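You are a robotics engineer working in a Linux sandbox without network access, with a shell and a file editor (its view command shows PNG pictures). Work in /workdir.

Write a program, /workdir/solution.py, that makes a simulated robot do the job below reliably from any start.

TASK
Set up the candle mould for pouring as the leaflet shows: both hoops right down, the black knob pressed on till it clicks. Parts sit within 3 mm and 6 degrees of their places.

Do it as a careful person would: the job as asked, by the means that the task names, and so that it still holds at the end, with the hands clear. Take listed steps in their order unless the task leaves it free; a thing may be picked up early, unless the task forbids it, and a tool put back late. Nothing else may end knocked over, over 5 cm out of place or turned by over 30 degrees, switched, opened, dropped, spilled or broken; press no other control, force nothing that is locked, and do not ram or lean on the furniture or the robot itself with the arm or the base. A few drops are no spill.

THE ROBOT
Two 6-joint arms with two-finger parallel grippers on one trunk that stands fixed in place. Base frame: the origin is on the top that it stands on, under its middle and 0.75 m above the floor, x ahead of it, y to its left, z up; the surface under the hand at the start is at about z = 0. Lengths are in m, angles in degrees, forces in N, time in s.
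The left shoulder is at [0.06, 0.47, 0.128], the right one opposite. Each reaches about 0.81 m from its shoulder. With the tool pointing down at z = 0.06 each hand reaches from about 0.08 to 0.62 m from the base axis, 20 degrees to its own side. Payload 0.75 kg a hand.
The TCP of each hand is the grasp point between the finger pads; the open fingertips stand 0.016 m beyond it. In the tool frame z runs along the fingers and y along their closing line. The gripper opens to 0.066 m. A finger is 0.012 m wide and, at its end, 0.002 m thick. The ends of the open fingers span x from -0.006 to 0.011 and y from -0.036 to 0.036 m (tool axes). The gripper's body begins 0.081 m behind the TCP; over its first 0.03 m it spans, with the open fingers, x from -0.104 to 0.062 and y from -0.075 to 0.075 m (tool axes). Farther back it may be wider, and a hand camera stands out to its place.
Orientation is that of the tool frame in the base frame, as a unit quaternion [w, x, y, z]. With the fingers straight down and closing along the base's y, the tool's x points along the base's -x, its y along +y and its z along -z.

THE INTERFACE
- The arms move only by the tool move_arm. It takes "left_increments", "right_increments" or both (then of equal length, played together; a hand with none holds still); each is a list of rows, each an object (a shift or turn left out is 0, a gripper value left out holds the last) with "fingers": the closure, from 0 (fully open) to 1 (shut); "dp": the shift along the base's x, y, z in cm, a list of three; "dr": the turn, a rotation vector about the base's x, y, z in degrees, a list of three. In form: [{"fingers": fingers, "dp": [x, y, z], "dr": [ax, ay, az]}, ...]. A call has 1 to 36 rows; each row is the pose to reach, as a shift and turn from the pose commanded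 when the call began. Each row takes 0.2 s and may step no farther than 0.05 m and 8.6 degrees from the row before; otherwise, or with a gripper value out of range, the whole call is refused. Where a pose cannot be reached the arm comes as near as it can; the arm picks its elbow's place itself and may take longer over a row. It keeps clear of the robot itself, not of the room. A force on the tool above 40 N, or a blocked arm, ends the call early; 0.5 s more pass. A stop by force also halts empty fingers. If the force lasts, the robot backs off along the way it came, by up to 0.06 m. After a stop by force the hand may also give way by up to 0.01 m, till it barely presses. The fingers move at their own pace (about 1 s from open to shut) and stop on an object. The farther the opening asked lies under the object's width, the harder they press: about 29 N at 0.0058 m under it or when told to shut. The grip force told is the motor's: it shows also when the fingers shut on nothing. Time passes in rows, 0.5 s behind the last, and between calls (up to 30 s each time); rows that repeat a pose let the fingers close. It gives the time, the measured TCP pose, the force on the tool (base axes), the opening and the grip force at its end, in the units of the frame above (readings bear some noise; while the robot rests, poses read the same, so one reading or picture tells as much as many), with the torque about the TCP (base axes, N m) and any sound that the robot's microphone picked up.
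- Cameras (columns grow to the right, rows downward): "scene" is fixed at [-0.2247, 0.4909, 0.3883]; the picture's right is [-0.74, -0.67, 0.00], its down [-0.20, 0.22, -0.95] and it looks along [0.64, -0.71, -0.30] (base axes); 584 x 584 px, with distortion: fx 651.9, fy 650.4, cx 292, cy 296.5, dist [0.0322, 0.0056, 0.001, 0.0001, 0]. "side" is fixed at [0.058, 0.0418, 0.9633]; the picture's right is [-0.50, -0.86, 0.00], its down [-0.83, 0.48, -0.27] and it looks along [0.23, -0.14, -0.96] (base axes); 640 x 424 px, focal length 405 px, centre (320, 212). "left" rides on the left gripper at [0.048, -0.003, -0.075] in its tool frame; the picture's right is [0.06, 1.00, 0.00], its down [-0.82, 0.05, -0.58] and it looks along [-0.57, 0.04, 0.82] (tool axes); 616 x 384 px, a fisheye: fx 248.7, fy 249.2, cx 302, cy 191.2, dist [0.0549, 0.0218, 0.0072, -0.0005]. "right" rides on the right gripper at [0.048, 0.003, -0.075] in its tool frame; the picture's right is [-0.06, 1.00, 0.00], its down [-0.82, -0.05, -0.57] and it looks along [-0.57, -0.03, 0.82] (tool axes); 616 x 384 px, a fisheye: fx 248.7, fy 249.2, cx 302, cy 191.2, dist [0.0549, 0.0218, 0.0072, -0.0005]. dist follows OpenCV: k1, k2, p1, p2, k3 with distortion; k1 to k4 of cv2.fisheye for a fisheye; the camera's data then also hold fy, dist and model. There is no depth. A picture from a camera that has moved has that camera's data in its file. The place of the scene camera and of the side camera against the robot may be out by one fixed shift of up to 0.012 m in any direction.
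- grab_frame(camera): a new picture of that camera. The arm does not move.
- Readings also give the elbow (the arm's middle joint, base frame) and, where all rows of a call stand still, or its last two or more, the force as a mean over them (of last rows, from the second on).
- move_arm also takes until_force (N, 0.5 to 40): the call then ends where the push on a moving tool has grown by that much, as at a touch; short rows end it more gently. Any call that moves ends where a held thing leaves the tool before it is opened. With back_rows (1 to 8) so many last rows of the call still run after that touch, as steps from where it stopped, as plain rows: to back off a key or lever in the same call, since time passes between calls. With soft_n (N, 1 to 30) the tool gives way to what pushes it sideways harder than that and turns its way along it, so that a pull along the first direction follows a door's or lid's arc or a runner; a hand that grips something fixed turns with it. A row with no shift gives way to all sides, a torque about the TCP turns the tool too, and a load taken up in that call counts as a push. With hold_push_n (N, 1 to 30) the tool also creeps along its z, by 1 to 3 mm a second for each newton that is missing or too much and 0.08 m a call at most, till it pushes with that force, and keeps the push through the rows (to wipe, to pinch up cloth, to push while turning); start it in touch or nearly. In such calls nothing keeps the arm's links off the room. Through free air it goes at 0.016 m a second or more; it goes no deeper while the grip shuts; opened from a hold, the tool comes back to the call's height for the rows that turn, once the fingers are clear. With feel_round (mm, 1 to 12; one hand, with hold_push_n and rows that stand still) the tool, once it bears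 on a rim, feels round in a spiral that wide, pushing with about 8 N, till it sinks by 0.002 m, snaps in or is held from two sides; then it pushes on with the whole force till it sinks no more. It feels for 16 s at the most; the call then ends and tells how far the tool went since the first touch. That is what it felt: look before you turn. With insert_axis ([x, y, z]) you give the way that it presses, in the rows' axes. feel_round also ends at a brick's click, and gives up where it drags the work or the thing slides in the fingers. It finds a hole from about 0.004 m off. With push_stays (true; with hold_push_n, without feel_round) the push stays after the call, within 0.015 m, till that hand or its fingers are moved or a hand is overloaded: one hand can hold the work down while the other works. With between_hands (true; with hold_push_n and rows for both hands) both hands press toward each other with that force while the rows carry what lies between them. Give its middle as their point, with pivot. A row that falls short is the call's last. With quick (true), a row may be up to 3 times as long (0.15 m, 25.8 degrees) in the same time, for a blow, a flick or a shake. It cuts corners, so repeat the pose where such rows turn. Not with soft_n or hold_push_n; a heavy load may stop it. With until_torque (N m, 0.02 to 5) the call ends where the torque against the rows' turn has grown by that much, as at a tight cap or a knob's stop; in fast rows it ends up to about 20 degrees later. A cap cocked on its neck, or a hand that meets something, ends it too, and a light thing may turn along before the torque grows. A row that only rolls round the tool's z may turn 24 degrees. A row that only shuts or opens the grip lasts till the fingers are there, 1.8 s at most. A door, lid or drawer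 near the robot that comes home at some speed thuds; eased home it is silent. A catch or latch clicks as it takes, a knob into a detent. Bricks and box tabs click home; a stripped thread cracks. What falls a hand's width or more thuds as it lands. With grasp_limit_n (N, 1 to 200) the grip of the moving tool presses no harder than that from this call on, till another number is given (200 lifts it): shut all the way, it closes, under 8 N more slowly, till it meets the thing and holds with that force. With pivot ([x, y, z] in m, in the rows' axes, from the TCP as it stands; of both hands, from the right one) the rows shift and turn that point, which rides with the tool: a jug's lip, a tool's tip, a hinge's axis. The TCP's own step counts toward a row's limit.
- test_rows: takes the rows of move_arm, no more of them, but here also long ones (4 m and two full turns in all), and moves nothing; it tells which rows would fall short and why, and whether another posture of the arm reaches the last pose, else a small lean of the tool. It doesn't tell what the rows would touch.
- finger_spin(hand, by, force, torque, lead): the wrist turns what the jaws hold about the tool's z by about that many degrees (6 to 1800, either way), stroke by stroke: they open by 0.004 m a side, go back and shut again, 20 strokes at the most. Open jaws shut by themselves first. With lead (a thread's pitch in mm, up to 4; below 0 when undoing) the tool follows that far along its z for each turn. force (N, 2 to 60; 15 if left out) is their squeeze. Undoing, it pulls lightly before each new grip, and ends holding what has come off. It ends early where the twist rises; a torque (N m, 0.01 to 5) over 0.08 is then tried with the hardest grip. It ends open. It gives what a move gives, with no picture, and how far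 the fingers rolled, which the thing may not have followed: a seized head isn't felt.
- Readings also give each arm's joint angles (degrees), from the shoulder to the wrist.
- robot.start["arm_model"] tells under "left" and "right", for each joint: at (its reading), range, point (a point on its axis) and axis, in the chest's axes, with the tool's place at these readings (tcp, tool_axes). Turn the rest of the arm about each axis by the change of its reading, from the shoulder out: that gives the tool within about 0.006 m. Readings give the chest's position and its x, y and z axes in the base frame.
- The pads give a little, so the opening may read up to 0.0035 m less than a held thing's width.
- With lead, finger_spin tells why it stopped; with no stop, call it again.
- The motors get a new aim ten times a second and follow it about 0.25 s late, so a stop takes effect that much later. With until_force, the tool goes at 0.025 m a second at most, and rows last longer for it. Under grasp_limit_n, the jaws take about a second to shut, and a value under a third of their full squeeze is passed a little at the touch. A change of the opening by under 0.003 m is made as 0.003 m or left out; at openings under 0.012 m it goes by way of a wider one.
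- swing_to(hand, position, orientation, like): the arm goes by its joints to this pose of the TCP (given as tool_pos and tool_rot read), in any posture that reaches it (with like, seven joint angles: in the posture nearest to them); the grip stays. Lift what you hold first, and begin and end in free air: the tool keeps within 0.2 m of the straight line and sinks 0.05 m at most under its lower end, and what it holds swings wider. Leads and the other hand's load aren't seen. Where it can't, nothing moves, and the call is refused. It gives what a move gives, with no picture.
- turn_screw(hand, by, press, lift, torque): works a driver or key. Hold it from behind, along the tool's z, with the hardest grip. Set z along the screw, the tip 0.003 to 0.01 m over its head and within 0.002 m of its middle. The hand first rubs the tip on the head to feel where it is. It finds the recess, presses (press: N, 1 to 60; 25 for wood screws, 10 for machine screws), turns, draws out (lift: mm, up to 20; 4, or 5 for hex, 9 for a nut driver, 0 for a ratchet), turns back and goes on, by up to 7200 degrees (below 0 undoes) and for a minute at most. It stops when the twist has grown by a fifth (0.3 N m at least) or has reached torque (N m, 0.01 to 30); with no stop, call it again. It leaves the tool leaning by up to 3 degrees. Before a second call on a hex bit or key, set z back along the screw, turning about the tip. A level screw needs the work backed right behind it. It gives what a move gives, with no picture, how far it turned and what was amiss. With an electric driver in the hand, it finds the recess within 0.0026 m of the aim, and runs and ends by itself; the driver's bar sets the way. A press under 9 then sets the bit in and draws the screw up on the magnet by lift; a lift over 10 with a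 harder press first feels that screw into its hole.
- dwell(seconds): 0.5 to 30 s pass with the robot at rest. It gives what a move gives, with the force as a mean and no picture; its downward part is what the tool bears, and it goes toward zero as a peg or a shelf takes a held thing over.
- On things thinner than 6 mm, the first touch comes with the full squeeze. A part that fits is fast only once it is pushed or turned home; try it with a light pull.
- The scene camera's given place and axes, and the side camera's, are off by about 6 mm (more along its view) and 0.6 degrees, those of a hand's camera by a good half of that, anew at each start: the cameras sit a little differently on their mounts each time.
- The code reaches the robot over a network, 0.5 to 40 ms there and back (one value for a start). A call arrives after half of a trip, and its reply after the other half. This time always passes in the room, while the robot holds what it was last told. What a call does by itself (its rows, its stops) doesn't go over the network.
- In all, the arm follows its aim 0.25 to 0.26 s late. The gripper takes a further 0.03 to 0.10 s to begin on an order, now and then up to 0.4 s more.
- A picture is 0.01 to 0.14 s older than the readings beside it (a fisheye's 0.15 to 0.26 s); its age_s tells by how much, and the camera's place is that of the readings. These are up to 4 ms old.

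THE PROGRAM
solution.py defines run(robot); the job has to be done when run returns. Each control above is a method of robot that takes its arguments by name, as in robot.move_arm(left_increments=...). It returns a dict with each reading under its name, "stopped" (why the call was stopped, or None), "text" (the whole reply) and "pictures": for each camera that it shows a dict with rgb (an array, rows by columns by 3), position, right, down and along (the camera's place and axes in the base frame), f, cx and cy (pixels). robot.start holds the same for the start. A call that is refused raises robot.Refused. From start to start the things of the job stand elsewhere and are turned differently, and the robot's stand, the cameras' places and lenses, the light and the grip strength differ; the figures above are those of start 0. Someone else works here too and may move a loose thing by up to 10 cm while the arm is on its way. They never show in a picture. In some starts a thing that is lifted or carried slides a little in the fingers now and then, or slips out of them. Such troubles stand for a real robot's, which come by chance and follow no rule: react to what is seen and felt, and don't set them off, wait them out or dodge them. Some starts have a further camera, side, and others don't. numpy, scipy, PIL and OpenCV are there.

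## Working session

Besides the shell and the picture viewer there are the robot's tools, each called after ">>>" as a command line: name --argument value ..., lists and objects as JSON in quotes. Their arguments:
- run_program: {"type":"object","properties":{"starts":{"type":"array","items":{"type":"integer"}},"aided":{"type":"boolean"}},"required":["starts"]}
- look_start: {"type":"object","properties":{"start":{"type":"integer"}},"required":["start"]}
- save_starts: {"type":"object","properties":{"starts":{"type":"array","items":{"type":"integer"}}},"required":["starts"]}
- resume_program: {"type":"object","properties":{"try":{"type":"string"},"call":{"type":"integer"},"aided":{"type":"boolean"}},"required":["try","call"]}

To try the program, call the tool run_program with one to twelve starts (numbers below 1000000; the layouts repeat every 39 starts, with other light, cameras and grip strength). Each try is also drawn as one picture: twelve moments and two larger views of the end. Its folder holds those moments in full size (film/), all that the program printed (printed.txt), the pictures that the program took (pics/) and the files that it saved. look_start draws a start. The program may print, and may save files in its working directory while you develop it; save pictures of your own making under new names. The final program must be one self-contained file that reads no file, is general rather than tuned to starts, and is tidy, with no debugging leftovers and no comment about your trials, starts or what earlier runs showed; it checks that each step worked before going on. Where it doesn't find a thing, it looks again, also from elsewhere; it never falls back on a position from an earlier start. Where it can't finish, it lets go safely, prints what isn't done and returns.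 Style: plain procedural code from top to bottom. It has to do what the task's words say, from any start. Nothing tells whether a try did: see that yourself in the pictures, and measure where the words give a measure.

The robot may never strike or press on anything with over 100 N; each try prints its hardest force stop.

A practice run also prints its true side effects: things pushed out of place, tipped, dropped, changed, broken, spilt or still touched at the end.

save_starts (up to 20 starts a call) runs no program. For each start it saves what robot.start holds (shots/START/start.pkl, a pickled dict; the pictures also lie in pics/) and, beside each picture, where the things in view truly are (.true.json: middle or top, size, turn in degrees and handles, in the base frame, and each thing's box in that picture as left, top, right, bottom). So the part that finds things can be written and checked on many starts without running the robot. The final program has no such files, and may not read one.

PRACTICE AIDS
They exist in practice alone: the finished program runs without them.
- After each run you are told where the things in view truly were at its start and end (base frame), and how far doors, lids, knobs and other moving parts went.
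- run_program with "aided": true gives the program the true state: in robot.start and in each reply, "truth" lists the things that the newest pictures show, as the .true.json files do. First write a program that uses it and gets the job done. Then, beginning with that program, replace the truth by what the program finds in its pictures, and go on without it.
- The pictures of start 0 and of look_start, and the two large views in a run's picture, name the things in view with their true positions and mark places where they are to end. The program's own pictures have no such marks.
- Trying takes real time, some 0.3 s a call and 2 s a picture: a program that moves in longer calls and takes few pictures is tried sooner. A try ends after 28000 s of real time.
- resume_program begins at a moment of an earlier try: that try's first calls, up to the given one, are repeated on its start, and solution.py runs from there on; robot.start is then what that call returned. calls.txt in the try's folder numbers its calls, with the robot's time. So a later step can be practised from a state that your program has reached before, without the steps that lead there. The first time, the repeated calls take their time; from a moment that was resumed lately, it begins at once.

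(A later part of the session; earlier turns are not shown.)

```bash
cd /workdir/src; cat a_shapes.py b_vision.py
```

```text
"""Assemble the candle mould: pin, two halves, both hoops, collar, bar and knob.

All places are in the board's frame: the origin is on the table under the middle of the
mould base, x points away from the robot, y to its left and z up.  Shapes are given in mm,
everything else in metres and radians.
"""
import cv2
import numpy as np
from scipy.linalg import block_diag
from scipy.spatial import ConvexHull, cKDTree
from scipy.spatial.transform import Rotation

MM = 0.001
DEG = np.pi / 180
UP = np.array([0.0, 0.0, 1.0])


# ---------------------------------------------------------------- geometry

def rx(a):
    return np.array([[1, 0, 0], [0, np.cos(a), -np.sin(a)], [0, np.sin(a), np.cos(a)]])


def ry(a):
    return np.array([[np.cos(a), 0, np.sin(a)], [0, 1, 0], [-np.sin(a), 0, np.cos(a)]])


def rz(a):
    return np.array([[np.cos(a), -np.sin(a), 0], [np.sin(a), np.cos(a), 0], [0, 0, 1]])


def turn(vector):
    return Rotation.from_rotvec(vector).as_matrix()


def rotvec(R):
    return Rotation.from_matrix(R).as_rotvec()


def norm(v):
    return np.linalg.norm(v, axis=-1)


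def wrap(angle):
    return (angle + np.pi) % (2 * np.pi) - np.pi


def hull(points, tone, lines=()):
    """A convex solid; lines are those of its edges that show in a picture."""
    points = np.array(points, float) * MM
    mid = points.mean(0)
    return dict(planes=np.unique(ConvexHull(points).equations.round(9), axis=0), tone=tone,
                lines=list(np.array(lines, float) * MM), mid=mid, size=norm(points - mid).max())


def box(x0, x1, y0, y1, z0, z1, tone, lines=None):
    corners = [(x, y, z) for x in (x0, x1) for y in (y0, y1) for z in (z0, z1)]
    if lines is None:
        lines = [(corners[i], corners[i | b]) for i in range(8) for b in (1, 2, 4) if not i & b]
    return hull(corners, tone, lines)


def lathe(profile, tone, at=(0, 0), half=False):
    """A solid of revolution from (radius, height) pairs; a half one lies on the side of +x."""
    P = np.array(profile, float) * MM
    low, high = P[:, 1].min(), P[:, 1].max()
    at = np.r_[at, 0] * MM
    lines = [np.array([(0, s * a[0], a[1]), (0, s * b[0], b[1])])
             for s in (-1, 1) for a, b in zip(P, np.roll(P, -1, 0)) if half]
    return dict(profile=P, lines=lines, tone=tone, at=at, half=half,
                mid=at + UP * (low + high) / 2, size=np.hypot(P[:, 0].max(), (high - low) / 2))


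def body(solids, p=(0, 0, 0), R=np.eye(3)):
    return dict(solids=solids, p=np.array(p, float), R=np.array(R, float))


def world(b, X):
    return np.asarray(X) @ b["R"].T + b["p"]


def local(b, X):
    return (np.asarray(X) - b["p"]) @ b["R"]


def carried(frame, b):
    """The body b, given in the frame's axes, in the board's."""
    return dict(b, p=world(frame, b["p"]), R=frame["R"] @ b["R"])


def relative(frame, b):
    """The body b, given in the board's axes, in the frame's."""
    return dict(b, p=local(frame, b["p"]), R=frame["R"].T @ b["R"])


def lathe_hits(s, o, d):
    o = o - s["at"]
    P, Q = s["profile"], np.roll(s["profile"], -1, 0)
    dx, dy, dz = d[:, 0:1], d[:, 1:2], d[:, 2:3] + 1e-12
    flat = P[:, 1] == Q[:, 1]
    t = (P[flat, 1] - o[2]) / dz
    r = np.hypot(o[0] + t * dx, o[1] + t * dy)
    hits = [np.where((r - P[flat, 0]) * (r - Q[flat, 0]) <= 0, t, np.inf)]
    walls = ~flat & (P[:, 0] + Q[:, 0] > 0)
    A, B = P[walls], Q[walls]
    slope = (B[:, 0] - A[:, 0]) / (B[:, 1] - A[:, 1])
    r0 = A[:, 0] + slope * (o[2] - A[:, 1])
    a = dx * dx + dy * dy - (slope * dz) ** 2 + 1e-15
    b = o[0] * dx + o[1] * dy - r0 * slope * dz
    disc = b * b - a * (o[0] ** 2 + o[1] ** 2 - r0 * r0)
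    for sign in (-1, 1):
        t = (-b + sign * np.sqrt(np.maximum(disc, 0))) / a
        z = o[2] + t * dz
        hits.append(np.where((disc >= 0) & ((z - A[:, 1]) * (z - B[:, 1]) <= 0), t, np.inf))
    t = np.hstack(hits)
    t[t <= 0] = np.inf
    if s["half"]:
        t[o[0] + np.minimum(t, 9) * dx < 0] = np.inf
        cut = -o[0] / (dx + 1e-12)
        r, z = np.abs(o[1] + cut * dy), o[2] + cut * dz
        crossed = ((A[:, 1] > z) != (B[:, 1] > z)) & (r < A[:, 0] + slope * (z - A[:, 1]))
        inside = crossed.sum(1, keepdims=True) % 2 == 1
        t = np.hstack([t, np.where(inside & (cut > 0), cut, np.inf)])
    return t.min(1)


def hull_hits(s, o, d):
    n, c = s["planes"][:, :3], s["planes"][:, 3]
    facing = d @ n.T
    t = -(n @ o + c) / np.where(facing == 0, 1e-12, facing)
    enter = np.where(facing < 0, t, 0).max(1)
    leave = np.where(facing >= 0, t, np.inf).min(1)
    return np.where(enter <= leave, enter, np.inf)


def cast(bodies, eye, rays):
    """How far each ray from the eye goes, and the tone of what it meets."""
    depth = np.full(len(rays), np.inf)
    tone = np.full(len(rays), "", dtype="U8")
    for b in bodies:
        o, d = local(b, eye), rays @ b["R"]
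        for s in b["solids"]:
            v = s["mid"] - o
            along = d @ v
            near = np.flatnonzero((v @ v - along ** 2 <= (1.01 * s["size"]) ** 2) & (along > -s["size"]))
            if len(near):
                t = (hull_hits if "planes" in s else lathe_hits)(s, o, d[near])
                first = t < depth[near]
                depth[near[first]], tone[near[first]] = t[first], s["tone"]
    return depth, tone


def outline(b, eye, step):
    """Points and tangents along a body's edges and silhouettes, a viewing angle of step apart."""
    o = local(b, eye)
    points, tangents = [], []
    for s in b["solids"]:
        lines = list(s["lines"])
        gap = step * max(norm(s["mid"] - o), 0.05)
        if "profile" in s:
            e = o - s["at"]
            for (r, z), (r1, z1) in zip(s["profile"], np.roll(s["profile"], -1, 0)):
                if r > 0:
                    n = max(8, int(2 * np.pi * r / gap))
                    a = (np.arange(n) + 0.5) * 2 * np.pi / n
                    a = a[np.cos(a) > 0] if s["half"] else a
                    points.append(np.c_[r * np.cos(a), r * np.sin(a), 0 * a + z] + s["at"])
                    tangents.append(np.c_[-np.sin(a), np.cos(a), 0 * a])
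                if z1 > z and r + r1 > 0:
                    c = (r + (r1 - r) / (z1 - z) * (e[2] - z)) / (norm(e[:2]) + 1e-9)
                    for side in (-1, 1) if abs(c) < 1 else ():
                        a = np.arctan2(e[1], e[0]) + side * np.arccos(c)
                        u = np.array([np.cos(a), np.sin(a)])
                        if u[0] > 0 or not s["half"]:
                            lines.append(np.array([np.r_[r * u, z], np.r_[r1 * u, z1]]) + s["at"])
        for A, B in lines:
            length = norm(B - A)
            n = int(length / gap + 0.5)
            if n:
                points.append(A + np.outer((np.arange(n) + 0.5) / n, B - A))
                tangents.append(np.tile((B - A) / length, (n, 1)))
    return np.vstack(points), np.vstack(tangents)


def surface_points(b):
    """Points over a body's outside, some millimetres apart."""
    points = []
    for s in b["solids"]:
        if "profile" in s:
            for A, B in zip(s["profile"], np.roll(s["profile"], -1, 0)):
                for r, z in np.linspace(A, B, int(norm(B - A) / (7 * MM)) + 1, endpoint=False):
                    a = np.linspace(-1, 1, int(r / (1.2 * MM)) + 3) * (np.pi / 2 if s["half"] else np.pi)
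                    points.append(np.c_[r * np.cos(a), r * np.sin(a), 0 * a + z] + s["at"])
        elif s["tone"] != "green":
            points += [np.linspace(A, B, int(norm(B - A) / (7 * MM)) + 2) for A, B in s["lines"]]
    return world(b, np.vstack(points))


# ---------------------------------------------------------------- the kit's shapes

MAT = 9 * MM
MAT_X, MAT_Y = (-148.5, 189), (-379, 379)
STANDS = [(70, 130, 24, 24, 21), (50, -225, 9, 12, 16)]
PEGS = [(-40, 138, 8.8, 18.8), (-40, 223, 8.8, 18.8), (70, 230, 2.3, 15), (50, -225, 2.8, 22)]


def loop(corners, z):
    return [((*a, z), (*b, z)) for a, b in zip(corners, corners[1:] + corners[:1])]


def board_solids():
    rim = [(MAT_X[i], MAT_Y[j]) for i, j in ((0, 0), (1, 0), (1, 1), (0, 1))]
    solids = [box(*MAT_X, *MAT_Y, 8.5, 8.8, "green", loop(rim, 9.4))]
    for sx, sy in ((1, 1), (1, -1), (-1, 1), (-1, -1)):
        bracket = [(sx * x, sy * y) for x, y in ((61, 61), (33, 61), (33, 53), (53, 53), (53, 33), (61, 33))]
        lines = loop(bracket, 9.4) + loop(bracket, 15) + [((*c, 9.4), (*c, 15)) for c in bracket]
        solids.append(box(sx * 33, sx * 61, sy * 53, sy * 61, 9.4, 15, "wood", lines))
        solids.append(box(sx * 53, sx * 61, sy * 33, sy * 61, 9.4, 15, "wood", []))
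    solids += [box(x - w, x + w, y - d, y + d, 9.4, top, "wood") for x, y, w, d, top in STANDS]
    solids += [lathe([(0, 9.4), (r, 9.4), (r, top), (0, top)], "wood", (x, y)) for x, y, r, top in PEGS]
    return solids


BOARD = board_solids()
BASE = [box(-52, 52, -52, 52, 9.4, 25, "black"),
        lathe([(23.8, 25), (31, 25), (31, 35), (25, 35), (23.8, 33)], "black"),
        lathe([(0, 25), (4.1, 25), (0, 25.01)], "hole")]
SHAPES = {
    "pin": [lathe([(0, 0), (3.55, 0), (3.55, 10), (17.3, 10), (17.3, 14), (15.5, 16), (3, 16),
                   (3, 154.5), (1.5, 156), (0, 156)], "steel")],
    "half": [lathe([(18, 0), (23, 0), (23, 60), (21, 62), (21, 100), (18, 100)], "steel", half=True)],
    "red": [lathe([(24.8, 0), (28.4, 0), (28.4, 16), (24.8, 16), (23.4, 14.2), (23.4, 1.8)], "red")],
    "blue": [lathe([(22.9, 0), (26.5, 0), (26.5, 16), (22.9, 16), (21.5, 14.2), (21.5, 1.8)], "blue")],
    "collar": [lathe([(23, 0), (26, 0), (26, 12), (29, 28), (25.3, 28), (18, 12.5), (18, 12),
                      (21.5, 12), (21.5, 1.5)], "white")],
    "bar": [lathe([(4.5, 0), (8, 0), (8, 14), (4.5, 14), (3.4, 12.5), (3.4, 1.5)], "brass"),
            box(7.4, 33, -6, 6, 0, 6, "brass"), box(-33, -7.4, -6, 6, 0, 6, "brass")],
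    "knob": [lathe([(0, 0), (9.9, 0), (9.9, 18), (7, 21), (0, 21)], "black")],
}

# One finger in the tool's axes, with y counted outward from its tip.
FINGER_EDGES = np.array([[(11.0, -0.2, 15.15), (-0.9, -0.2, 15.4)], [(-0.9, -0.2, 15.4), (-26.9, 7.0, -56.9)],
                         [(20.45, 26.7, -42.4), (10.0, 2.8, 11.05)], [(23.25, 8.65, -42.2), (24.5, 17.5, -42.9)],
                         [(13.55, 6.7, -46.8), (18.7, 7.35, -52.3)], [(14.6, 7.7, -55.9), (-2.4, 7.2, -56.1)],
                         [(1.1, 2.2, -5.8), (-18.3, 7.5, -59.4)]])
FINGER_HULLS = [np.array([(11.3, -0.4, 15.6), (-1, -0.4, 15.6), (11.3, 2, 15.6), (-1, 2, 15.6), (20, 4.5, -42),
                          (21, 27, -42.4), (-27.2, 6.7, -57), (-27.2, 27, -57)]),
                np.array([(x, y, z) for x, z in ((20, -38), (25.5, -43), (27.5, -52), (22, -66), (22, -90),
                                                 (-27, -90), (-27, -58), (0, -40)) for y in (6, 30)])]
FINGERS = {side: [hull(points * [1, side, 1], "finger") for points in FINGER_HULLS] for side in (-1, 1)}


def finger_bodies(tool, opening):
    return [body(FINGERS[side], world(tool, [0, side * opening / 2, 0]), tool["R"]) for side in (-1, 1)]


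# ---------------------------------------------------------------- pictures

def project(cam, X):
    Y = local(cam, X)
    r = np.hypot(Y[..., 0], Y[..., 1]) + 1e-12
    t = np.arctan2(r, Y[..., 2])
    t2, k = np.minimum(t, 1.5) ** 2, cam["dist"]
    scale = t * (1 + t2 * (k[0] + t2 * (k[1] + t2 * (k[2] + t2 * k[3])))) / r
    return Y[..., :2] * scale[..., None] * cam["focal"] + cam["centre"]


def rays_of(cam, uv):
    xy = (uv - cam["centre"]) / cam["focal"]
    d, k = norm(xy) + 1e-12, cam["dist"]
    t = d
    for _ in range(12):
        t2 = t * t
        t = 0.5 * t + 0.5 * d / (1 + t2 * (k[0] + t2 * (k[1] + t2 * (k[2] + t2 * k[3]))))
    return np.concatenate([xy * (np.sin(t) / d)[..., None], np.cos(t)[..., None]], -1) @ cam["R"].T


def in_view(cam, uv):
    return ((uv > 4) & (uv < cam["size"] - 5)).all(-1) & (norm(uv - cam["centre"]) < 295)


def sample(image, uv):
    flat = uv.reshape(-1, 2).astype(np.float32)
    grid = np.vstack([flat, np.zeros((1024 - len(flat) % 1024, 2), np.float32)]).reshape(-1, 1024, 2)
    out = cv2.remap(image, grid, None, cv2.INTER_LINEAR, borderMode=cv2.BORDER_REPLICATE)
    return out.reshape((-1,) + image.shape[2:])[:len(flat)].reshape(uv.shape[:-1] + image.shape[2:])


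def blur(image, sigma):
    return cv2.GaussianBlur(image.astype(np.float32), (0, 0), sigma)


def greenness(img):
    """1 on the mat and 0 elsewhere."""
    r, g, b = img.transpose(2, 0, 1)
    excess = np.minimum(g - r, 1.5 * (g - b)) / (g + 15)
    usual = np.median(excess[excess > 0.1]) if (excess > 0.1).sum() > 500 else 0.2
    return np.clip((excess / usual - 0.2) / 0.6, 0, 1).astype(np.float32)


def own_fingers(cam):
    return [carried(cam, finger) for finger in cam["fingers"]]


def select(edges, keep):
    return {key: value[keep] for key, value in edges.items()}


def seen_edges(cam, b, others, spacing=3.0):
    """The points of a body's edges that this camera sees, with the tones expected on both sides."""
    X, T = outline(b, cam["p"], spacing / cam["focal"][0])
    scene = [b] + others + own_fingers(cam)
    sight = world(b, X) - cam["p"]
    keep = np.flatnonzero(in_view(cam, project(cam, world(b, X))))
    distance = norm(sight[keep])
    keep = keep[cast(scene, cam["p"], sight[keep] / distance[:, None])[0] > distance - 0.3 * MM]
    X, T = X[keep], T[keep]
    uv = project(cam, world(b, X))
    along = project(cam, world(b, X + 1e-5 * T)) - uv
    across = along[:, ::-1] * [-1, 1] / (norm(along)[:, None] + 1e-12)
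    tone = cast(scene, cam["p"], rays_of(cam, np.vstack([uv - across, uv + across])))[1].reshape(2, -1).T
    to_green = (tone[:, 1] == "green").astype(float) - (tone[:, 0] == "green")
    return select(dict(X=X, uv=uv, across=across, tone=tone, to_green=to_green), (tone != "finger").all(1))


def colour_steps(cam, edges, reach):
    """The three strongest colour steps across each edge point: their offsets (px) and strengths."""
    s = np.arange(-reach - 1, reach + 1.01, 0.5)
    n = edges["across"]
    line = edges["uv"][:, None] + s[None, :, None] * n[:, None]
    profile = np.mean([sample(cam["img"], line + k * n[:, None, ::-1] * [1, -1]) for k in (-1, 0, 1)], 0)
    step = norm(profile[:, 2:] - profile[:, :-2])
    a, b, c = step[:, :-2], step[:, 1:-1], step[:, 2:]
    peak = np.where((b >= a) & (b > c), b, 0)
    i, k = np.arange(len(n))[:, None], np.argsort(-peak, axis=1)[:, :3]
    offset = s[2:-2][k] + 0.25 * (a - c)[i, k] / np.minimum((a - 2 * b + c)[i, k], -1e-6)
    return np.where(peak[i, k] > 0, offset, 99), peak[i, k] / (3 + 0.04 * profile.mean((1, 2))[:, None])


def green_steps(cam, edges, reach):
    """As colour_steps, but only steps onto the mat count, and only the expected way round."""
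    s = np.arange(-reach - 2, reach + 2.01)
    profile = sample(cam["green"], edges["uv"][:, None] + s[None, :, None] * edges["across"][:, None])
    step = (profile[:, 2:] - profile[:, :-2]) * edges["to_green"][:, None]
    a, b, c = step[:, :-2], step[:, 1:-1], step[:, 2:]
    peak = np.where((b >= a) & (b > c) & (b > 0.2), b, 0)
    k = np.argsort(-peak, axis=1)[:, :3]
    strength = np.take_along_axis(peak, k, 1)
    return np.where(strength > 0, s[2:-2][k], 99), 4 * strength


def match(moved, offset, strength, scale):
    """Pair each edge point with its likeliest step: the distance left and a weight."""
    left = moved[:, None] - offset
    weight = np.minimum(strength / 2, 1) ** 2 / (1 + (left / scale) ** 2) ** 2
    i, k = np.arange(len(left)), weight.argmax(1)
    return left[i, k], weight[i, k]


COARSE = [(green_steps, 20, 8), (green_steps, 12, 4), (green_steps, 6, 2)]
NEAR = [(colour_steps, 8, 3)]
FINE = [(colour_steps, 4, 1.5), (colour_steps, 3, 0.8), (colour_steps, 2, 0.8)]


def spread(turns, shifts, turn_axes=np.eye(3), shift_axes=np.eye(3)):
    """A pose's covariance from its spread about (degrees) and along (mm) three axes."""
    axes = block_diag(turn_axes, shift_axes)
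    return axes @ np.diag(np.r_[np.ones(3) * turns * DEG, np.ones(3) * shifts * MM] ** 2) @ axes.T


def refine(cams, b, others, cov, stages, pivot=np.zeros(3), prior=None):
    """Fit a body's pose to the edges in the pictures; cov is the prior's, about the body's point pivot."""
    b, prior, info = dict(b), prior or b, np.linalg.inv(cov)
    for finder, reach, scale in stages:
        found = []
        for cam in cams:
            edges = seen_edges(cam, b, others)
            if finder is green_steps:
                edges = select(edges, edges["to_green"] != 0)
            if len(edges["uv"]):
                found.append((cam, edges, *finder(cam, edges, reach)))
        for _ in range(4):
            centre = world(b, pivot)
            H, weights = info.copy(), np.zeros(0)
            g = info @ np.r_[rotvec(b["R"] @ prior["R"].T), centre - world(prior, pivot)]
            for cam, edges, offset, strength in found:
                W = world(b, edges["X"])
                uv = project(cam, W)
                D = np.stack([((project(cam, W + 1e-5 * a) - uv) * edges["across"]).sum(1) for a in np.eye(3)], 1)
                J = 1e5 * np.c_[np.cross(W - centre, D), D] / max(scale, 1)
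                left, weight = match(((uv - edges["uv"]) * edges["across"]).sum(1), offset, strength, scale)
                H += J.T @ (J * weight[:, None])
                g += J.T @ (weight * left) / max(scale, 1)
                weights = np.r_[weights, weight]
            step = -np.linalg.solve(H, g)
            b["R"] = turn(step[:3]) @ b["R"]
            b["p"] = centre + step[3:] - b["R"] @ pivot
    return dict(b, cov=np.linalg.inv(H), support=weights.sum(), fit=weights.sum() / (len(weights) + 5))


def grain(cam):
    """At each pixel, the direction of the colour step (as a doubled angle), of length 1 where it is clear."""
    if "grain" not in cam:
        img = blur(cam["img"], 0.7)
        gy, gx = np.gradient(img, axis=(0, 1))
        field = np.dstack([(gx * gx - gy * gy).sum(2), 2 * (gx * gy).sum(2)])
        field /= (norm(field) + (2 + 0.02 * img.mean(2)) ** 2)[..., None]
        cam["grain"] = blur(field, 0.6)
    return cam["grain"]


def lattice(*axes):
    return np.stack(np.meshgrid(*axes, indexing="ij"), -1).reshape(-1, len(axes))


def span(reach, step):
    return np.arange(-int(reach / step), int(reach / step) + 1) * step


def best_shift(cams, b, others, pivot, turns, shifts):
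    """The body, turned about a point and shifted in that one of these ways which lays it best on the edges."""
    score = np.zeros((len(turns), len(shifts)))
    for cam in cams:
        edges = seen_edges(cam, b, others, 5.0)
        nx, ny = edges["across"].T
        for i, R in enumerate(turn(turns)):
            uv = project(cam, (world(b, edges["X"]) - pivot) @ R.T + pivot + shifts[:, None])
            score[i] += (sample(grain(cam), uv) * np.c_[nx * nx - ny * ny, 2 * nx * ny]).sum((1, 2))
    i, k = np.unravel_index(score.argmax(), score.shape)
    return dict(b, R=turn(turns[i]) @ b["R"], p=turn(turns[i]) @ (b["p"] - pivot) + pivot + shifts[k])


def finger_points(opening, count):
    """Points on both fingers' edges, and the edges' directions; the far ones show only when well open."""
    edges = FINGER_EDGES[:count] * MM
    X = np.vstack([A + np.outer(np.linspace(0.08, 0.92, int(norm(B - A) / (1.2 * MM))), B - A) for A, B in edges])
    T = np.vstack([np.tile(B - A, (int(norm(B - A) / (1.2 * MM)), 1)) for A, B in edges])
    X = X + [0, opening / 2, 0]
    return np.vstack([X, X * [1, -1, 1]]), np.vstack([T, T * [1, -1, 1]])


def fit_mount(cams, mount):
    """Where the camera truly sits on its hand, from the open fingers' edges: its offset and covariance."""
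    def pixels(X, x):
        return project(dict(cams[0], R=turn(x[:3]) @ mount["R"], p=mount["p"] + x[3:]), X)

    def edges_at(count, x):
        X, T = finger_points(np.mean([cam["opening"] for cam in cams]), count)
        along = pixels(X + 1e-4 * T, x) - pixels(X, x)
        return dict(X=X, uv=pixels(X, x), across=along[:, ::-1] * [-1, 1] / norm(along)[:, None])

    dark = blur(np.mean([np.log(cam["img"].max(2) + 10) for cam in cams], 0), 2.0)
    edges = edges_at(3, np.zeros(6))
    outward = edges["across"] * np.repeat([3, -3], len(edges["X"]) // 2)[:, None]
    steps = np.arange(-10, 10.1, 1.25) * MM
    shifts = np.stack(np.meshgrid(steps, steps, steps), -1).reshape(-1, 1, 3)
    uv = pixels(edges["X"] - shifts, np.zeros(6))
    contrast = np.clip(sample(dark, uv + outward) - sample(dark, uv - outward), -0.6, 0.6)
    x = np.r_[0, 0, 0, shifts[(contrast * in_view(cams[0], uv)).sum(1).argmax(), 0]]
    info = np.linalg.inv(spread(0.3, 4))
    for reach, scale in [(6, 2.5)] * 3 + [(4, 1.3)] * 3 + [(3, 0.8)] * 3:
        edges = edges_at(len(FINGER_EDGES), x)
        J = 1e6 * np.array([((pixels(edges["X"], x + 1e-6 * a) - edges["uv"]) * edges["across"]).sum(1)
                            for a in np.eye(6)]).T
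        H, g = info.copy(), info @ x
        for cam in cams:
            left, weight = match(np.zeros(len(J)), *colour_steps(cam, edges, reach), scale)
            weight = weight * in_view(cam, edges["uv"]) / len(cams)
            H += J.T @ (J * weight[:, None])
            g += J.T @ (weight * left)
        x = x - np.linalg.solve(H, g)
    return x, np.linalg.inv(H)


def best_turn(cam, b, pivot):
    """The body, turned about a point by up to 8 degrees so that its outline best matches the mat's."""
    edges = seen_edges(cam, b, [], 5.0)
    edges = select(edges, edges["to_green"] != 0)
    W = world(b, edges["X"])
    moves = np.stack([1e4 * (project(cam, W + 1e-4 * np.cross(a, W - pivot)) - edges["uv"]) for a in np.eye(3)])
    angles = np.arange(-8, 8.1, 0.8) * DEG
    turns = np.stack(np.meshgrid(angles, angles, angles), -1).reshape(-1, 3)
    uv = edges["uv"] + np.tensordot(turns, moves, 1)
    green, side = blur(cam["green"], 2.0), 3 * edges["across"] * edges["to_green"][:, None]
    R = turn(turns[(sample(green, uv + side) - sample(green, uv - side)).sum(1).argmax()])
    return dict(b, R=R @ b["R"], p=pivot + R @ (b["p"] - pivot))


def plan_view(cam, image, grid, z):
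    """The image as it falls on a level plane, and where that plane is in sight."""
    uv = project(cam, np.dstack([grid, np.full(grid.shape[:2], z)]))
    return sample(image, uv), in_view(cam, uv) & (sample(free_of_fingers(cam), uv) > 0.99)


def free_of_fingers(cam):
    if "free" not in cam:
        height, width = cam["green"].shape
        uv = np.stack(np.meshgrid(np.arange(0.0, width, 4), np.arange(0.0, height, 4)), -1) + 1.5
        free = np.isinf(cast(own_fingers(cam), cam["p"], rays_of(cam, uv).reshape(-1, 3))[0])
        free = cv2.erode(free.reshape(uv.shape[:2]).astype(np.float32), np.ones((3, 3)))
        cam["free"] = cv2.resize(free, (width, height))
    return cam["free"]


def ground_grid(centre, half_x, half_y, step):
    xs, ys = np.arange(-half_x, half_x, step), np.arange(-half_y, half_y, step)
    return np.stack(np.meshgrid(centre[0] + xs, centre[1] + ys, indexing="ij"), -1)


def spot_base(cam):
    """The likeliest place of the base, a square that is not green with mat all round it, and its score."""
    grid = ground_grid(cam["p"], 0.35, 0.4, 4 * MM)
    green, seen = plan_view(cam, cam["green"], grid, 18 * MM)
    value = ((2 * green - 1) * seen).astype(np.float32)
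    inner, gap, outer = (cv2.boxFilter(value, -1, (n, n), normalize=False) for n in (25, 31, 41))
    score = (outer - gap) / (41 ** 2 - 31 ** 2) - inner / 25 ** 2
    best = np.unravel_index(score.argmax(), score.shape)
    return grid[best], score[best]
```

```bash
cd /workdir/src; cat c_arms.py d_find.py
```

```text
# ---------------------------------------------------------------- the arms

HANDS = ("left", "right")
SHOULDER = {"left": np.array([0.06, 0.47, 0.128]), "right": np.array([0.06, -0.47, 0.128])}
JOINT_SIGN = {"left": np.array([-1, 1, 1, -1, 1, -1]), "right": np.ones(6)}
UPPER_ARM, FOREARM, WRIST_TO_TCP = np.array([0.05955, 0, 0.3]), 0.3, 0.1997
WRIST_TO_TOOL = np.array([[0, 0, 1.0], [0, 1, 0], [-1, 0, 0]])
LOWEST, HIGHEST = np.array([-120, -95, 10, -165, 8, -168]) * DEG, np.array([120, 66, 172, 165, 122, 168]) * DEG
FULL_OPENING = 0.066

ARM = {hand: {} for hand in HANDS}
SCENE = {}
PARTS = {}
LAST_SEEN = {}


def chain(q):
    """The tool's pose seen from the shoulder, with each joint's axis and a point on it."""
    waist = rz(q[0])
    upper = waist @ ry(q[1])
    fore = upper @ ry(q[2] - np.pi / 2)
    rolled = fore @ rx(q[3])
    hand = rolled @ ry(q[4]) @ rx(q[5])
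    elbow = upper @ UPPER_ARM
    wrist = elbow + FOREARM * fore[:, 0]
    return dict(p=wrist + WRIST_TO_TCP * hand[:, 0], R=hand @ WRIST_TO_TOOL,
                axes=np.array([UP, waist[:, 1], waist[:, 1], fore[:, 0], rolled[:, 1], hand[:, 0]]),
                points=np.array([0 * UP, 0 * UP, elbow, wrist, wrist, wrist]))


def jacobian(links, point):
    """How the joints turn (first three rows) and shift a point that rides with the tool."""
    return np.c_[links["axes"], np.cross(links["axes"], point - links["points"])].T


def joints_for(p, R):
    """The joint angles for a tool pose seen from the shoulder; None where it is out of reach."""
    wrist = p - WRIST_TO_TCP * R[:, 2]
    d, upper = norm(wrist), norm(UPPER_ARM)
    if not 0.05 < d < upper + FOREARM:
        return None
    rise = np.arctan2(wrist[2], norm(wrist[:2])) + np.arccos((upper ** 2 + d * d - FOREARM ** 2) / (2 * upper * d))
    bend = np.arccos((upper ** 2 + FOREARM ** 2 - d * d) / (2 * upper * FOREARM))
    waist = np.arctan2(wrist[1], wrist[0])
    shoulder = np.pi / 2 - rise - np.arctan2(UPPER_ARM[0], UPPER_ARM[2])
    elbow = 1.5 * np.pi - shoulder - rise - bend
    M = (rz(waist) @ ry(shoulder + elbow - np.pi / 2)).T @ R @ WRIST_TO_TOOL.T
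    return np.array([waist, shoulder, elbow, np.arctan2(M[1, 0], -M[2, 0]),
                     np.arccos(np.clip(M[0, 0], -1, 1)), np.arctan2(M[0, 1], M[0, 2])])


def upright(yaw, tilt=0.0):
    """Fingers down and the camera looking along yaw; tilt swings the fingers that way too."""
    return rz(yaw) @ ry(-tilt) @ np.diag([-1.0, 1.0, -1.0])


def sag(q):
    """How far gravity draws each joint from its aim."""
    links = chain(q)
    elbow, wrist = links["points"][2:4]
    masses = [(elbow / 2, 0.8, 2), ((elbow + wrist) / 2, 0.75, 3), (wrist + 0.09 * links["R"][:, 2], 0.9, 6)]
    torque = sum(-9.81 * mass * jacobian(links, centre)[5] * (np.arange(6) < n) for centre, mass, n in masses)
    return 0.153 * DEG * torque


def heed(reply):
    """Take up a reply's readings; the joint angles are sharpened with the tool's pose."""
    for hand in HANDS:
        w, x, y, z = reply[hand + "_tool_rot"]
        p, R = reply[hand + "_tool_pos"] - SHOULDER[hand], Rotation.from_quat([x, y, z, w]).as_matrix()
        q = np.delete(reply[hand + "_joint angles"], 2) * DEG * JOINT_SIGN[hand]
        links = chain(q)
        weight = 1 / np.repeat([6e-4, 5e-5, 8e-4], [3, 3, 6])
        A = np.vstack([jacobian(links, links["p"]), np.eye(6)]) * weight[:, None]
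        b = np.r_[rotvec(R @ links["R"].T), p - links["p"], np.zeros(6)] * weight
        ARM[hand].update(q=q + np.linalg.lstsq(A, b, rcond=None)[0], opening=reply[hand + "_opening"])
    SCENE["heard"] += reply["text"].partition("heard:")[2].split("\n")[0]
    return reply


def wake(robot):
    """Set up each arm as the readings have it, before anything is known of the board."""
    PARTS.clear()
    LAST_SEEN.clear()
    SCENE.update(board=body(BOARD), base=body(BASE), heard="")
    heed(robot.start)
    for hand in HANDS:
        arm, picture, model = ARM[hand], robot.start["pictures"][hand], robot.start["arm_model"][hand]
        tool = dict(p=np.array(robot.start[hand + "_tool_pos"]), R=np.array(model["tool_axes"]).T)
        mount = relative(tool, dict(p=picture["position"], R=picture_axes(picture)))
        arm.update(mount=dict(p=mount["p"], R=turn(rotvec(mount["R"]))), holds=None, shots=[], lens=lens_of(picture),
                   errors=np.r_[np.zeros(6), SHOULDER[hand], np.zeros(6)],
                   aim=chain(arm["q"] - 0.8 * sag(arm["q"])), bias=np.zeros(6),
                   friction=np.array([0.27, 0.2, 0.25, 0.08, 0.1, 0.33]) * DEG)


def lens_of(picture):
    return dict(focal=np.array([picture["f"], picture["fy"]]), centre=np.array([picture["cx"], picture["cy"]]),
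                dist=picture["dist"], size=np.array(picture["rgb"].shape[1::-1]))


def picture_axes(picture):
    return np.array([picture["right"], picture["down"], picture["along"]], float).T


# An arm's errors are: six joint offsets, its shoulder's place, and its camera's turn and shift on the mount.

def tool_at(errors, q):
    links = chain(q + errors[:6])
    return dict(p=links["p"] + errors[6:9], R=links["R"])


def tool_of(hand):
    return tool_at(ARM[hand]["errors"], ARM[hand]["q"])


def camera_at(arm, errors, q):
    mount = dict(p=arm["mount"]["p"] + errors[12:], R=turn(errors[9:12]) @ arm["mount"]["R"])
    return carried(tool_at(errors, q), mount)


def camera_jacobian(arm, q):
    errors = arm["errors"]
    links, J = chain(q + errors[:6]), np.zeros((6, 15))
    J[:, :6] = jacobian(links, camera_at(arm, errors, q)["p"] - errors[6:9])
    J[3:, 6:9] = np.eye(3)
    J[:, 9:] = np.kron(np.eye(2), links["R"])
    return J


def pose_camera(cam, errors):
    """Set the picture's pose, and that of the fingers in it, by the arm's errors."""
    cam.update(camera_at(ARM[cam["hand"]], errors, cam["q"]))
    cam["tool"] = tool_at(errors, cam["q"])
    cam["fingers"] = [relative(cam, f) for f in finger_bodies(cam["tool"], cam["opening"])]
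    return cam


def photograph(robot, hand):
    arm, picture = ARM[hand], robot.grab_frame(camera=hand)["pictures"][hand]
    img = blur(picture["rgb"], 0.6)
    cam = dict(lens_of(picture), hand=hand, q=arm["q"], opening=arm["opening"], img=img, green=greenness(img))
    return pose_camera(cam, arm["errors"])


def calibrate(arm):
    """Fit the arm's errors to its pictures of the board; those taken near its present pose count most."""
    here = chain(arm["shots"][-1]["q"])
    for _ in range(3):
        H = arm["prior_info"].copy()
        g = H @ (arm["prior"] - arm["errors"])
        for shot in arm["shots"]:
            there, cam = chain(shot["q"]), camera_at(arm, arm["errors"], shot["q"])
            far = min(3, norm(there["p"] - here["p"]) / 0.05 + norm(rotvec(there["R"] @ here["R"].T)))
            info = np.linalg.inv(shot["cov"] + spread(0.04, 0.2) * (1 + far) ** 2)
            miss = np.r_[rotvec(shot["R"] @ cam["R"].T), shot["p"] - cam["p"]]
            info /= 1 + miss @ info @ miss / 25 * (len(arm["shots"]) > 3)
            J = camera_jacobian(arm, shot["q"])
            H += J.T @ info @ J
            g += J.T @ info @ miss
        arm["errors"] = arm["errors"] + np.linalg.solve(H, g)
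    arm["cov"] = np.linalg.inv(H)


def things(cam=None, without=None):
    """The loose parts as last seen; a held one rides with the tool of the picture, if it is that hand's."""
    out = [part for name, part in PARTS.items() if name != without]
    for hand, arm in ARM.items():
        if arm["holds"] and arm["holds"]["name"] != without:
            out.append(carried(cam["tool"] if cam and cam["hand"] == hand else tool_of(hand), arm["holds"]))
    return out


def register(cam, guess=None):
    """Match the board in a picture and learn the arm's errors from it.  True if it matched."""
    arm = ARM[cam["hand"]]
    pose_camera(cam, arm["errors"])
    J = camera_jacobian(arm, cam["q"])
    cov = 9 * J @ arm["cov"] @ J.T + spread(0.3, 1.5)
    doubt = np.sqrt(np.trace(cov[:3, :3])) / DEG
    board = start = body(BOARD + BASE)
    if doubt > 6:
        start = best_turn(cam, board, cam["p"]) if guess is None else best_turn(cam, body(BOARD + BASE, guess), guess)
    stages = (COARSE if doubt > 2 else NEAR if doubt > 1 else []) + FINE
    found = refine([cam], start, things(cam), cov, stages, local(start, cam["p"]), start)
    trace("register", cam, found, doubt)
    if found["fit"] < 0.45 or found["support"] < (120 if doubt > 2 else 30):
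        return False
    arm["shots"].append(dict(relative(found, dict(p=cam["p"], R=cam["R"])), q=cam["q"], cov=found["cov"]))
    calibrate(arm)
    pose_camera(cam, arm["errors"])
    return True


def look(robot, hand):
    cam = photograph(robot, hand)
    register(cam)
    return cam


# ---------------------------------------------------------------- moving

def joints_to(hand, pose):
    """The joint readings at which the tool truly has this pose; None where it can't."""
    errors = ARM[hand]["errors"]
    q = joints_for(pose["p"] - errors[6:9], pose["R"])
    if q is None or q[2] < LOWEST[2]:
        return None
    q = wrap(q - errors[:6])
    return q if (q >= LOWEST).all() and (q <= HIGHEST).all() else None


def joint_path(hand, q0, q1, step):
    """Rows from one posture to another, the TCP on a straight line, gentle at both ends."""
    errors = ARM[hand]["errors"][:6]
    a, b = chain(q0 + errors), chain(q1 + errors)
    swing = max(np.abs(q1 - q0).max(), norm(rotvec(b["R"] @ a["R"].T)))
    n = int(np.ceil(1.3 * max(norm(b["p"] - a["p"]) / step, swing / (5 * DEG)) + 0.5))
    path = []
    for t in np.arange(1, n + 1) / n:
        t = 0.5 * t + 0.25 * (1 - np.cos(np.pi * t))
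        between = q0 + t * (q1 - q0) + errors
        q = joints_for(a["p"] + t * (b["p"] - a["p"]), chain(between)["R"])
        path.append((between if q is None else between + wrap(q - between)) - errors)
    return path


def send(robot, hand, aims, fingers=None, **options):
    """Play joint aims as rows, with rows put in between where a step would be too long."""
    arm, poses = ARM[hand], []
    for q in aims:
        last, new = poses[-1] if poses else arm["aim"], chain(q)
        swing = rotvec(new["R"] @ last["R"].T)
        n = int(max(norm(new["p"] - last["p"]) / 0.048, norm(swing) / (8.3 * DEG))) + 1
        poses += [dict(p=last["p"] + t * (new["p"] - last["p"]), R=turn(t * swing) @ last["R"])
                  for t in np.arange(1, n + 1) / n]
    for i in range(0, len(poses), 36):
        rows = [dict(dp=(100 * (pose["p"] - arm["aim"]["p"])).tolist(),
                     dr=(rotvec(pose["R"] @ arm["aim"]["R"].T) / DEG).tolist()) for pose in poses[i:i + 36]]
        if fingers is not None:
            rows = [dict(row, fingers=float(fingers)) for row in rows]
        reply = heed(robot.move_arm(**{hand + "_increments": rows}, **options))
        arm["aim"] = poses[i:i + 36][-1]
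        if reply["stopped"]:
            arm["aim"] = chain(arm["q"] - sag(arm["q"]) + arm["bias"])
            break
    return reply


def drive(robot, hand, path, fingers=None, free=True, **options):
    """Follow joint postures, leading each joint by its sag and friction.  Free moves tune that lead."""
    arm = ARM[hand]
    postures, aims = [arm["q"]] + path, []
    for i, q in enumerate(path):
        way = np.clip((q - postures[max(0, i - 3)]) / (0.15 * DEG), -1, 1)
        droop = sag(q)
        neutral = q - droop + arm["bias"]
        aims.append(neutral + way * (arm["friction"] + 0.4 * np.abs(droop)))
    reply = send(robot, hand, aims + [aims[-1], aims[-1], neutral], fingers, **options)
    miss = path[-1] - arm["q"]
    if free and not reply["stopped"]:
        miss = np.clip(miss, -0.5 * DEG, 0.5 * DEG) * (np.abs(way) == 1)
        arm["bias"] += 0.12 * miss
        arm["friction"] = np.maximum(0, arm["friction"] + 0.08 * miss * way)
    trace("drive", hand, path[-1], arm["q"], way, reply)
    if reply["stopped"]:
        raise RuntimeError(f"the {hand} arm was stopped: {reply['stopped']}")
    return reply


def go(robot, hand, poses, fingers=None, step=0.035, **options):
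    """Take the tool through true poses on straight lines."""
    path = [ARM[hand]["q"]]
    for pose in poses:
        q = joints_to(hand, pose)
        if q is None:
            raise RuntimeError(f"the {hand} hand can't reach {pose['p'].round(3)}")
        path += joint_path(hand, path[-1], q, step)
    return drive(robot, hand, path[1:], fingers, **options)


def robot_pose(hand, x, y, z, yaw, tilt):
    """A tool pose given in the robot's own frame, with its angles in degrees."""
    return dict(p=np.array([x, y, z]) - SHOULDER[hand] + ARM[hand]["errors"][6:9], R=upright(yaw * DEG, tilt * DEG))


# ---------------------------------------------------------------- getting to know the board

SURVEY = {"right": [(0.30, -0.19, 0.26, 0, 0), (0.26, -0.13, 0.25, 15, -20), (0.38, -0.15, 0.27, -5, 14),
                    (0.38, -0.38, 0.25, 5, 14), (0.25, -0.33, 0.25, -10, -20), (0.33, -0.28, 0.25, 80, -10)],
          "left": [(0.31, 0.06, 0.25, -25, 0), (0.23, 0.04, 0.24, -10, -16), (0.25, 0.17, 0.24, 5, -20),
                   (0.38, 0.12, 0.25, 10, 14), (0.33, 0.16, 0.24, -85, -5)]}
PARK = {"left": (0.30, 0.42, 0.25, -10, 0), "right": (0.30, -0.50, 0.25, 0, 0)}


def park(robot, hand):
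    home = robot_pose(hand, *PARK[hand])
    if norm(tool_of(hand)["p"] - home["p"]) > 0.03:
        go(robot, hand, [home])


def survey(robot, hand):
    cams = []
    for pose in SURVEY[hand]:
        go(robot, hand, [robot_pose(hand, *pose)], fingers=0)
        cams.append(photograph(robot, hand))
    return cams


def learn_arm(hand, cams, base):
    """Calibrate an arm from its survey; base is the base's rough place in the robot's frame."""
    arm = ARM[hand]
    mount, mount_cov = fit_mount(cams, arm["mount"])
    cov = np.diag(np.r_[np.array([3, 1.5, 1.5, 3, 2, 3]) * DEG, 0.02, 0.02, 0.003, np.zeros(6)] ** 2)
    cov[9:, 9:] = mount_cov + spread(0.05, 0.1)
    prior = np.r_[np.zeros(6), SHOULDER[hand] - np.r_[base, 0], mount]
    arm.update(prior=prior, prior_info=np.linalg.inv(cov), errors=prior, cov=cov, shots=[])
    spots = [spot_base(pose_camera(cam, prior)) for cam in cams]
    waiting = sorted(range(len(cams)), key=lambda i: -spots[i][1])
    for _ in range(2):
        for i in list(waiting):
            guess = np.r_[spots[i][0], 0] if not arm["shots"] and spots[i][1] > 1 else None
            if register(cams[i], guess):
                waiting.remove(i)
    if len(arm["shots"]) < 2:
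        raise RuntimeError(f"the {hand} camera doesn't find the board")
    for cam in cams:
        pose_camera(cam, arm["errors"])


def get_bearings(robot):
    """Photograph the board with both hands and calibrate both arms on it."""
    park(robot, "left")
    cams = survey(robot, "right")
    park(robot, "right")
    left_cams = survey(robot, "left")
    park(robot, "left")
    learn_arm("right", cams, max((spot_base(cam) for cam in cams), key=lambda spot: spot[1])[0])
    learn_arm("left", left_cams, (SHOULDER["right"] - ARM["right"]["errors"][6:9])[:2])
    return cams + left_cams


# ---------------------------------------------------------------- finding the parts

KINDS = {"pin": "pin", "first half": "half", "second half": "half", "large hoop": "red", "small hoop": "blue",
         "collar": "collar", "bar": "bar", "knob": "knob"}
MAT_COLOUR = np.array([0.92, 1.12, 0.96])
CELL = 1.5 * MM

# Round parts seen from above: inner and outer radius and height (mm).  And the leans at which a fallen part may lie.
RINGS = dict(red=(23, 29, 12), blue=(21, 27, 12), collar=(21, 29, 24), knob=(0, 9, 13), pin=(5, 15, 15))
LEANS = dict(pin=[96, 80, 64], half=[90, -90], red=[90], blue=[90], collar=[84], bar=[], knob=[90])


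def ramp(value, low, high):
    return np.clip((value - low) / (high - low), 0, 1).astype(np.float32)


def likeness(cam, kind):
    """How much each pixel looks like a part of this kind, with the mat as the standard of colour."""
    if "looks" not in cam:
        mat = cam["img"][cam["green"] > 0.9]
        img = cam["img"] * MAT_COLOUR / (np.median(mat, axis=0) if len(mat) > 500 else 110 * MAT_COLOUR)
        r, g, b = img.transpose(2, 0, 1) + 0.02
        light, tint = img.mean(2).astype(np.float32), np.ptp(img, axis=2) / (img.max(2) + 0.05)
        grey = ramp(tint, 0.3, 0.15)
        ridge = cv2.morphologyEx(light, cv2.MORPH_TOPHAT, np.ones((13, 13))) / (light + 0.1)
        cam["looks"] = dict(red=ramp(1 - np.maximum(g, b) / r, 0.3, 0.45),
                            blue=ramp(np.minimum(1 - r / b, 2 * (1 - g / b)), 0.2, 0.4),
                            collar=grey * ramp(light, 0.9, 1.4),
                            bar=ramp(1 - b / g, 0.3, 0.5) * ramp(g / r, 0.55, 0.68) * ramp(g / r, 1.05, 0.95),
                            knob=ramp(light, 0.85, 0.6) * (1 - cam["green"]),
                            half=grey * ramp(ridge, 0.08, 0.3),
                            pin=grey * (1 - cam["green"]) * ramp(light, 0.6, 0.9))
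    return cam["looks"][kind]


def on_mat(spots, margin):
    low, high = np.array([MAT_X, MAT_Y]).T * MM
    return ((spots > low - margin) & (spots < high + margin)).all(-1)


def ground(spots):
    return MAT * on_mat(spots, 3 * MM)


def middle(part):
    return world(part, part["solids"][0]["mid"])


def stands(part):
    return part["R"][2, 2] > 0.9


def standing(kind, spot, yaw=0.0):
    return dict(body(SHAPES[kind], np.r_[spot, MAT], rz(yaw)), kind=kind)


def resting(kind, lean):
    """A part that rests at the origin, its axis leaning toward x by so many degrees."""
    part = dict(body(SHAPES[kind], R=ry(lean * DEG)), kind=kind)
    return dict(part, p=-np.r_[middle(part)[:2], surface_points(part)[:, 2].min()])


def stencil(part):
    """Weights for what a resting part covers from above, less a margin round it, and the height of that outline."""
    kind, reach = part["kind"], 43.5 * MM if stands(part) else 96 * MM
    x, y = np.meshgrid(span(reach, CELL) / MM, span(reach, CELL) / MM, indexing="ij")
    r = np.hypot(x, y)
    if not stands(part):
        rays = np.dstack([x * MM, y * MM, -10 + 0 * x]).reshape(-1, 3)
        top = (10 - 10 * cast([part], 10 * UP, rays / norm(rays)[:, None])[0] / norm(rays)).reshape(x.shape) / MM
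        inside = (top > 0) & ((top < 45) | (kind != "pin"))
        beside, off = (cv2.distanceTransform(np.uint8(~mask), cv2.DIST_L2, 3) * CELL / MM for mask in (inside, top > 0))
        edge = inside & (cv2.erode(np.uint8(inside), np.ones((3, 3))) == 0)
        around, z = (off > 4) & (beside < 11), top[edge].mean()
    elif kind == "bar":
        inside, around, z = (abs(x) < 32) & (abs(y) < 5), (abs(x) < 42) & (abs(y) > 11) & (abs(y) < 17), 8
    elif kind == "half":
        inside, z = (abs(r - 19.5) < 1.6) & (x > 0), 100
        around = ((abs(abs(r - 19.5) - 5.5) < 1.5) & (x > 0)) | ((abs(r - 19.5) < 1.6) & (x < -3))
    else:
        low, high, z = RINGS[kind]
        inside, around = (r >= low) & (r < high), ((r > high + 5) & (r < high + 11)) | (r < low - 10)
    return (inside / inside.sum() - around / around.sum()).astype(np.float32), z * MM


def candidates(cams, model, floor):
    """The places and yaws, on the mat or off it, where the pictures best agree with a resting part's stencil."""
    kind, (weights, height) = model["kind"], stencil(model)
    grid = ground_grid((-0.03, 0), 0.32, 0.51, CELL)
    total, seen = 0, 0
    for cam in cams:
        looks = likeness(cam, "pin" if kind == "half" and not stands(model) else kind)
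        view, sight = plan_view(cam, looks, grid, floor + height)
        weight = sight * ramp(norm(grid - cam["p"][:2]) / cam["p"][2], 1.5, 0.5)
        total, seen = total + view * weight, seen + weight
    merged = (total / (seen + 0.1)).astype(np.float32)
    best, yaws = np.full(merged.shape, -1.0), np.zeros(merged.shape)
    for yaw in [0] if kind in RINGS and stands(model) else range(0, 360, 12 if stands(model) else 6):
        spin = cv2.getRotationMatrix2D((len(weights) // 2,) * 2, yaw, 1)
        score = cv2.filter2D(merged, -1, cv2.warpAffine(weights, spin, weights.shape))
        best, yaws = np.maximum(best, score), np.where(score > best, yaw * DEG, yaws)
    best *= on_mat(grid, 0.01) if floor else ~on_mat(grid, -0.01) & (grid[..., 0] < 0.22)
    found = []
    for _ in range(5 if stands(model) else 2):
        cell = np.unravel_index(best.argmax(), best.shape)
        for flip in [0] if stands(model) or kind == "pin" else [0, np.pi]:
            found.append((best[cell], carried(dict(p=np.r_[grid[cell], floor], R=rz(yaws[cell] + flip)), model)))
        best[norm(grid - grid[cell]) < (0.025 if stands(model) else 0.05)] = -1
    return found


def surroundings(cam=None, without=None):
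    return [SCENE["board"], SCENE["base"]] + things(cam, without)


def watching(cams, point, count=3):
    """The pictures that show a point best: near it, and clear of the fingers."""
    def merit(cam):
        uv = project(cam, point + 0.02 * np.array([(1, 0, 0), (-1, 0, 0), (0, 1, 0), (0, -1, 0), (0, 0, 0)]))
        return (in_view(cam, uv) * sample(free_of_fingers(cam), uv)).mean() / norm(point - cam["p"]) ** 2
    return [cam for cam in sorted(cams, key=merit, reverse=True)[:count] if merit(cam) > 0]


def clearly_better(part, other):
    return part["support"] > 1.12 * other["support"] and part["fit"] > 1.12 * other["fit"]


def support_of(part):
    """The point of a loose part whose height is surest, in its own axes."""
    return 13 * MM * UP if part["kind"] == "pin" else local(part, middle(part))


def fit_loose(cams, part, name=None):
    """Fit a loose part to the pictures.  It stays as it rests unless it clearly leans on something."""
    cams, others = watching(cams, middle(part)), surroundings(None, name)
    spin = 10 if part["kind"] in ("half", "bar") else 0.01
    tilt, lift = (0.05, 0.2) if len(cams) > 1 else (0.3, 1.0)
    if part["kind"] == "bar":
        tilts, lift = [6, 6], 4
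    else:
        tilts = [tilt, tilt] if part["R"][2, 2] > 0.999 else [3, 0.7]
    level, free = (refine(cams, part, others, spread([*tilts, spin], [3, 3, lift], part["R"]), NEAR + FINE, support_of(part))
                   for tilts, lift in ((tilts, lift), ([5, 5], 3)))
    return free if clearly_better(free, level) else level


def fit_fallen(cams, part):
    """Fit a lying part, which may be some way off its stencil; a pin may have its top propped up."""
    side, rise = part["R"][:, 1], np.arcsin(part["R"][2, 2]) / DEG
    dips = [dip for dip in span(9, 1.5) if rise - dip > -7] if part["kind"] == "pin" else [0]
    turns = lattice(span(6, 1.5), dips) * DEG @ [UP, side]
    shifts = lattice(span(6, 2), span(3, 1)) * MM @ [np.cross(side, UP), side]
    pivot = world(part, support_of(part))
    return fit_loose(cams, best_shift(watching(cams, middle(part)), part, surroundings(), pivot, turns, shifts))


def find(cams, name):
    """Search the pictures for a part, standing or fallen, on the mat or beside it.  True if it was found."""
    PARTS.pop(name, None)
    kind, best, found = KINDS[name], 0, None
    for floor, lean in lattice([MAT, 0], [0] + LEANS[kind]):
        if found and (floor == 0 or (stands(found) and found["fit"] > 0.5)):
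            break
        for score, guess in candidates(cams, resting(kind, lean), floor):
            taken = [middle(other) for other in things() + [SCENE["base"]]]
            if score > 0.17 and norm((middle(guess) - taken)[:, :2]).min() > 0.02:
                part = fit_fallen(cams, guess) if lean else fit_loose(cams, guess)
                trace("candidate", name, score, part, floor, lean)
                if part["fit"] > max(0.33, 0.17 / score) and score * part["fit"] ** 2 > best:
                    best, found = score * part["fit"] ** 2, part
    if found:
        PARTS[name] = dict(found, name=name)
    return found is not None
```

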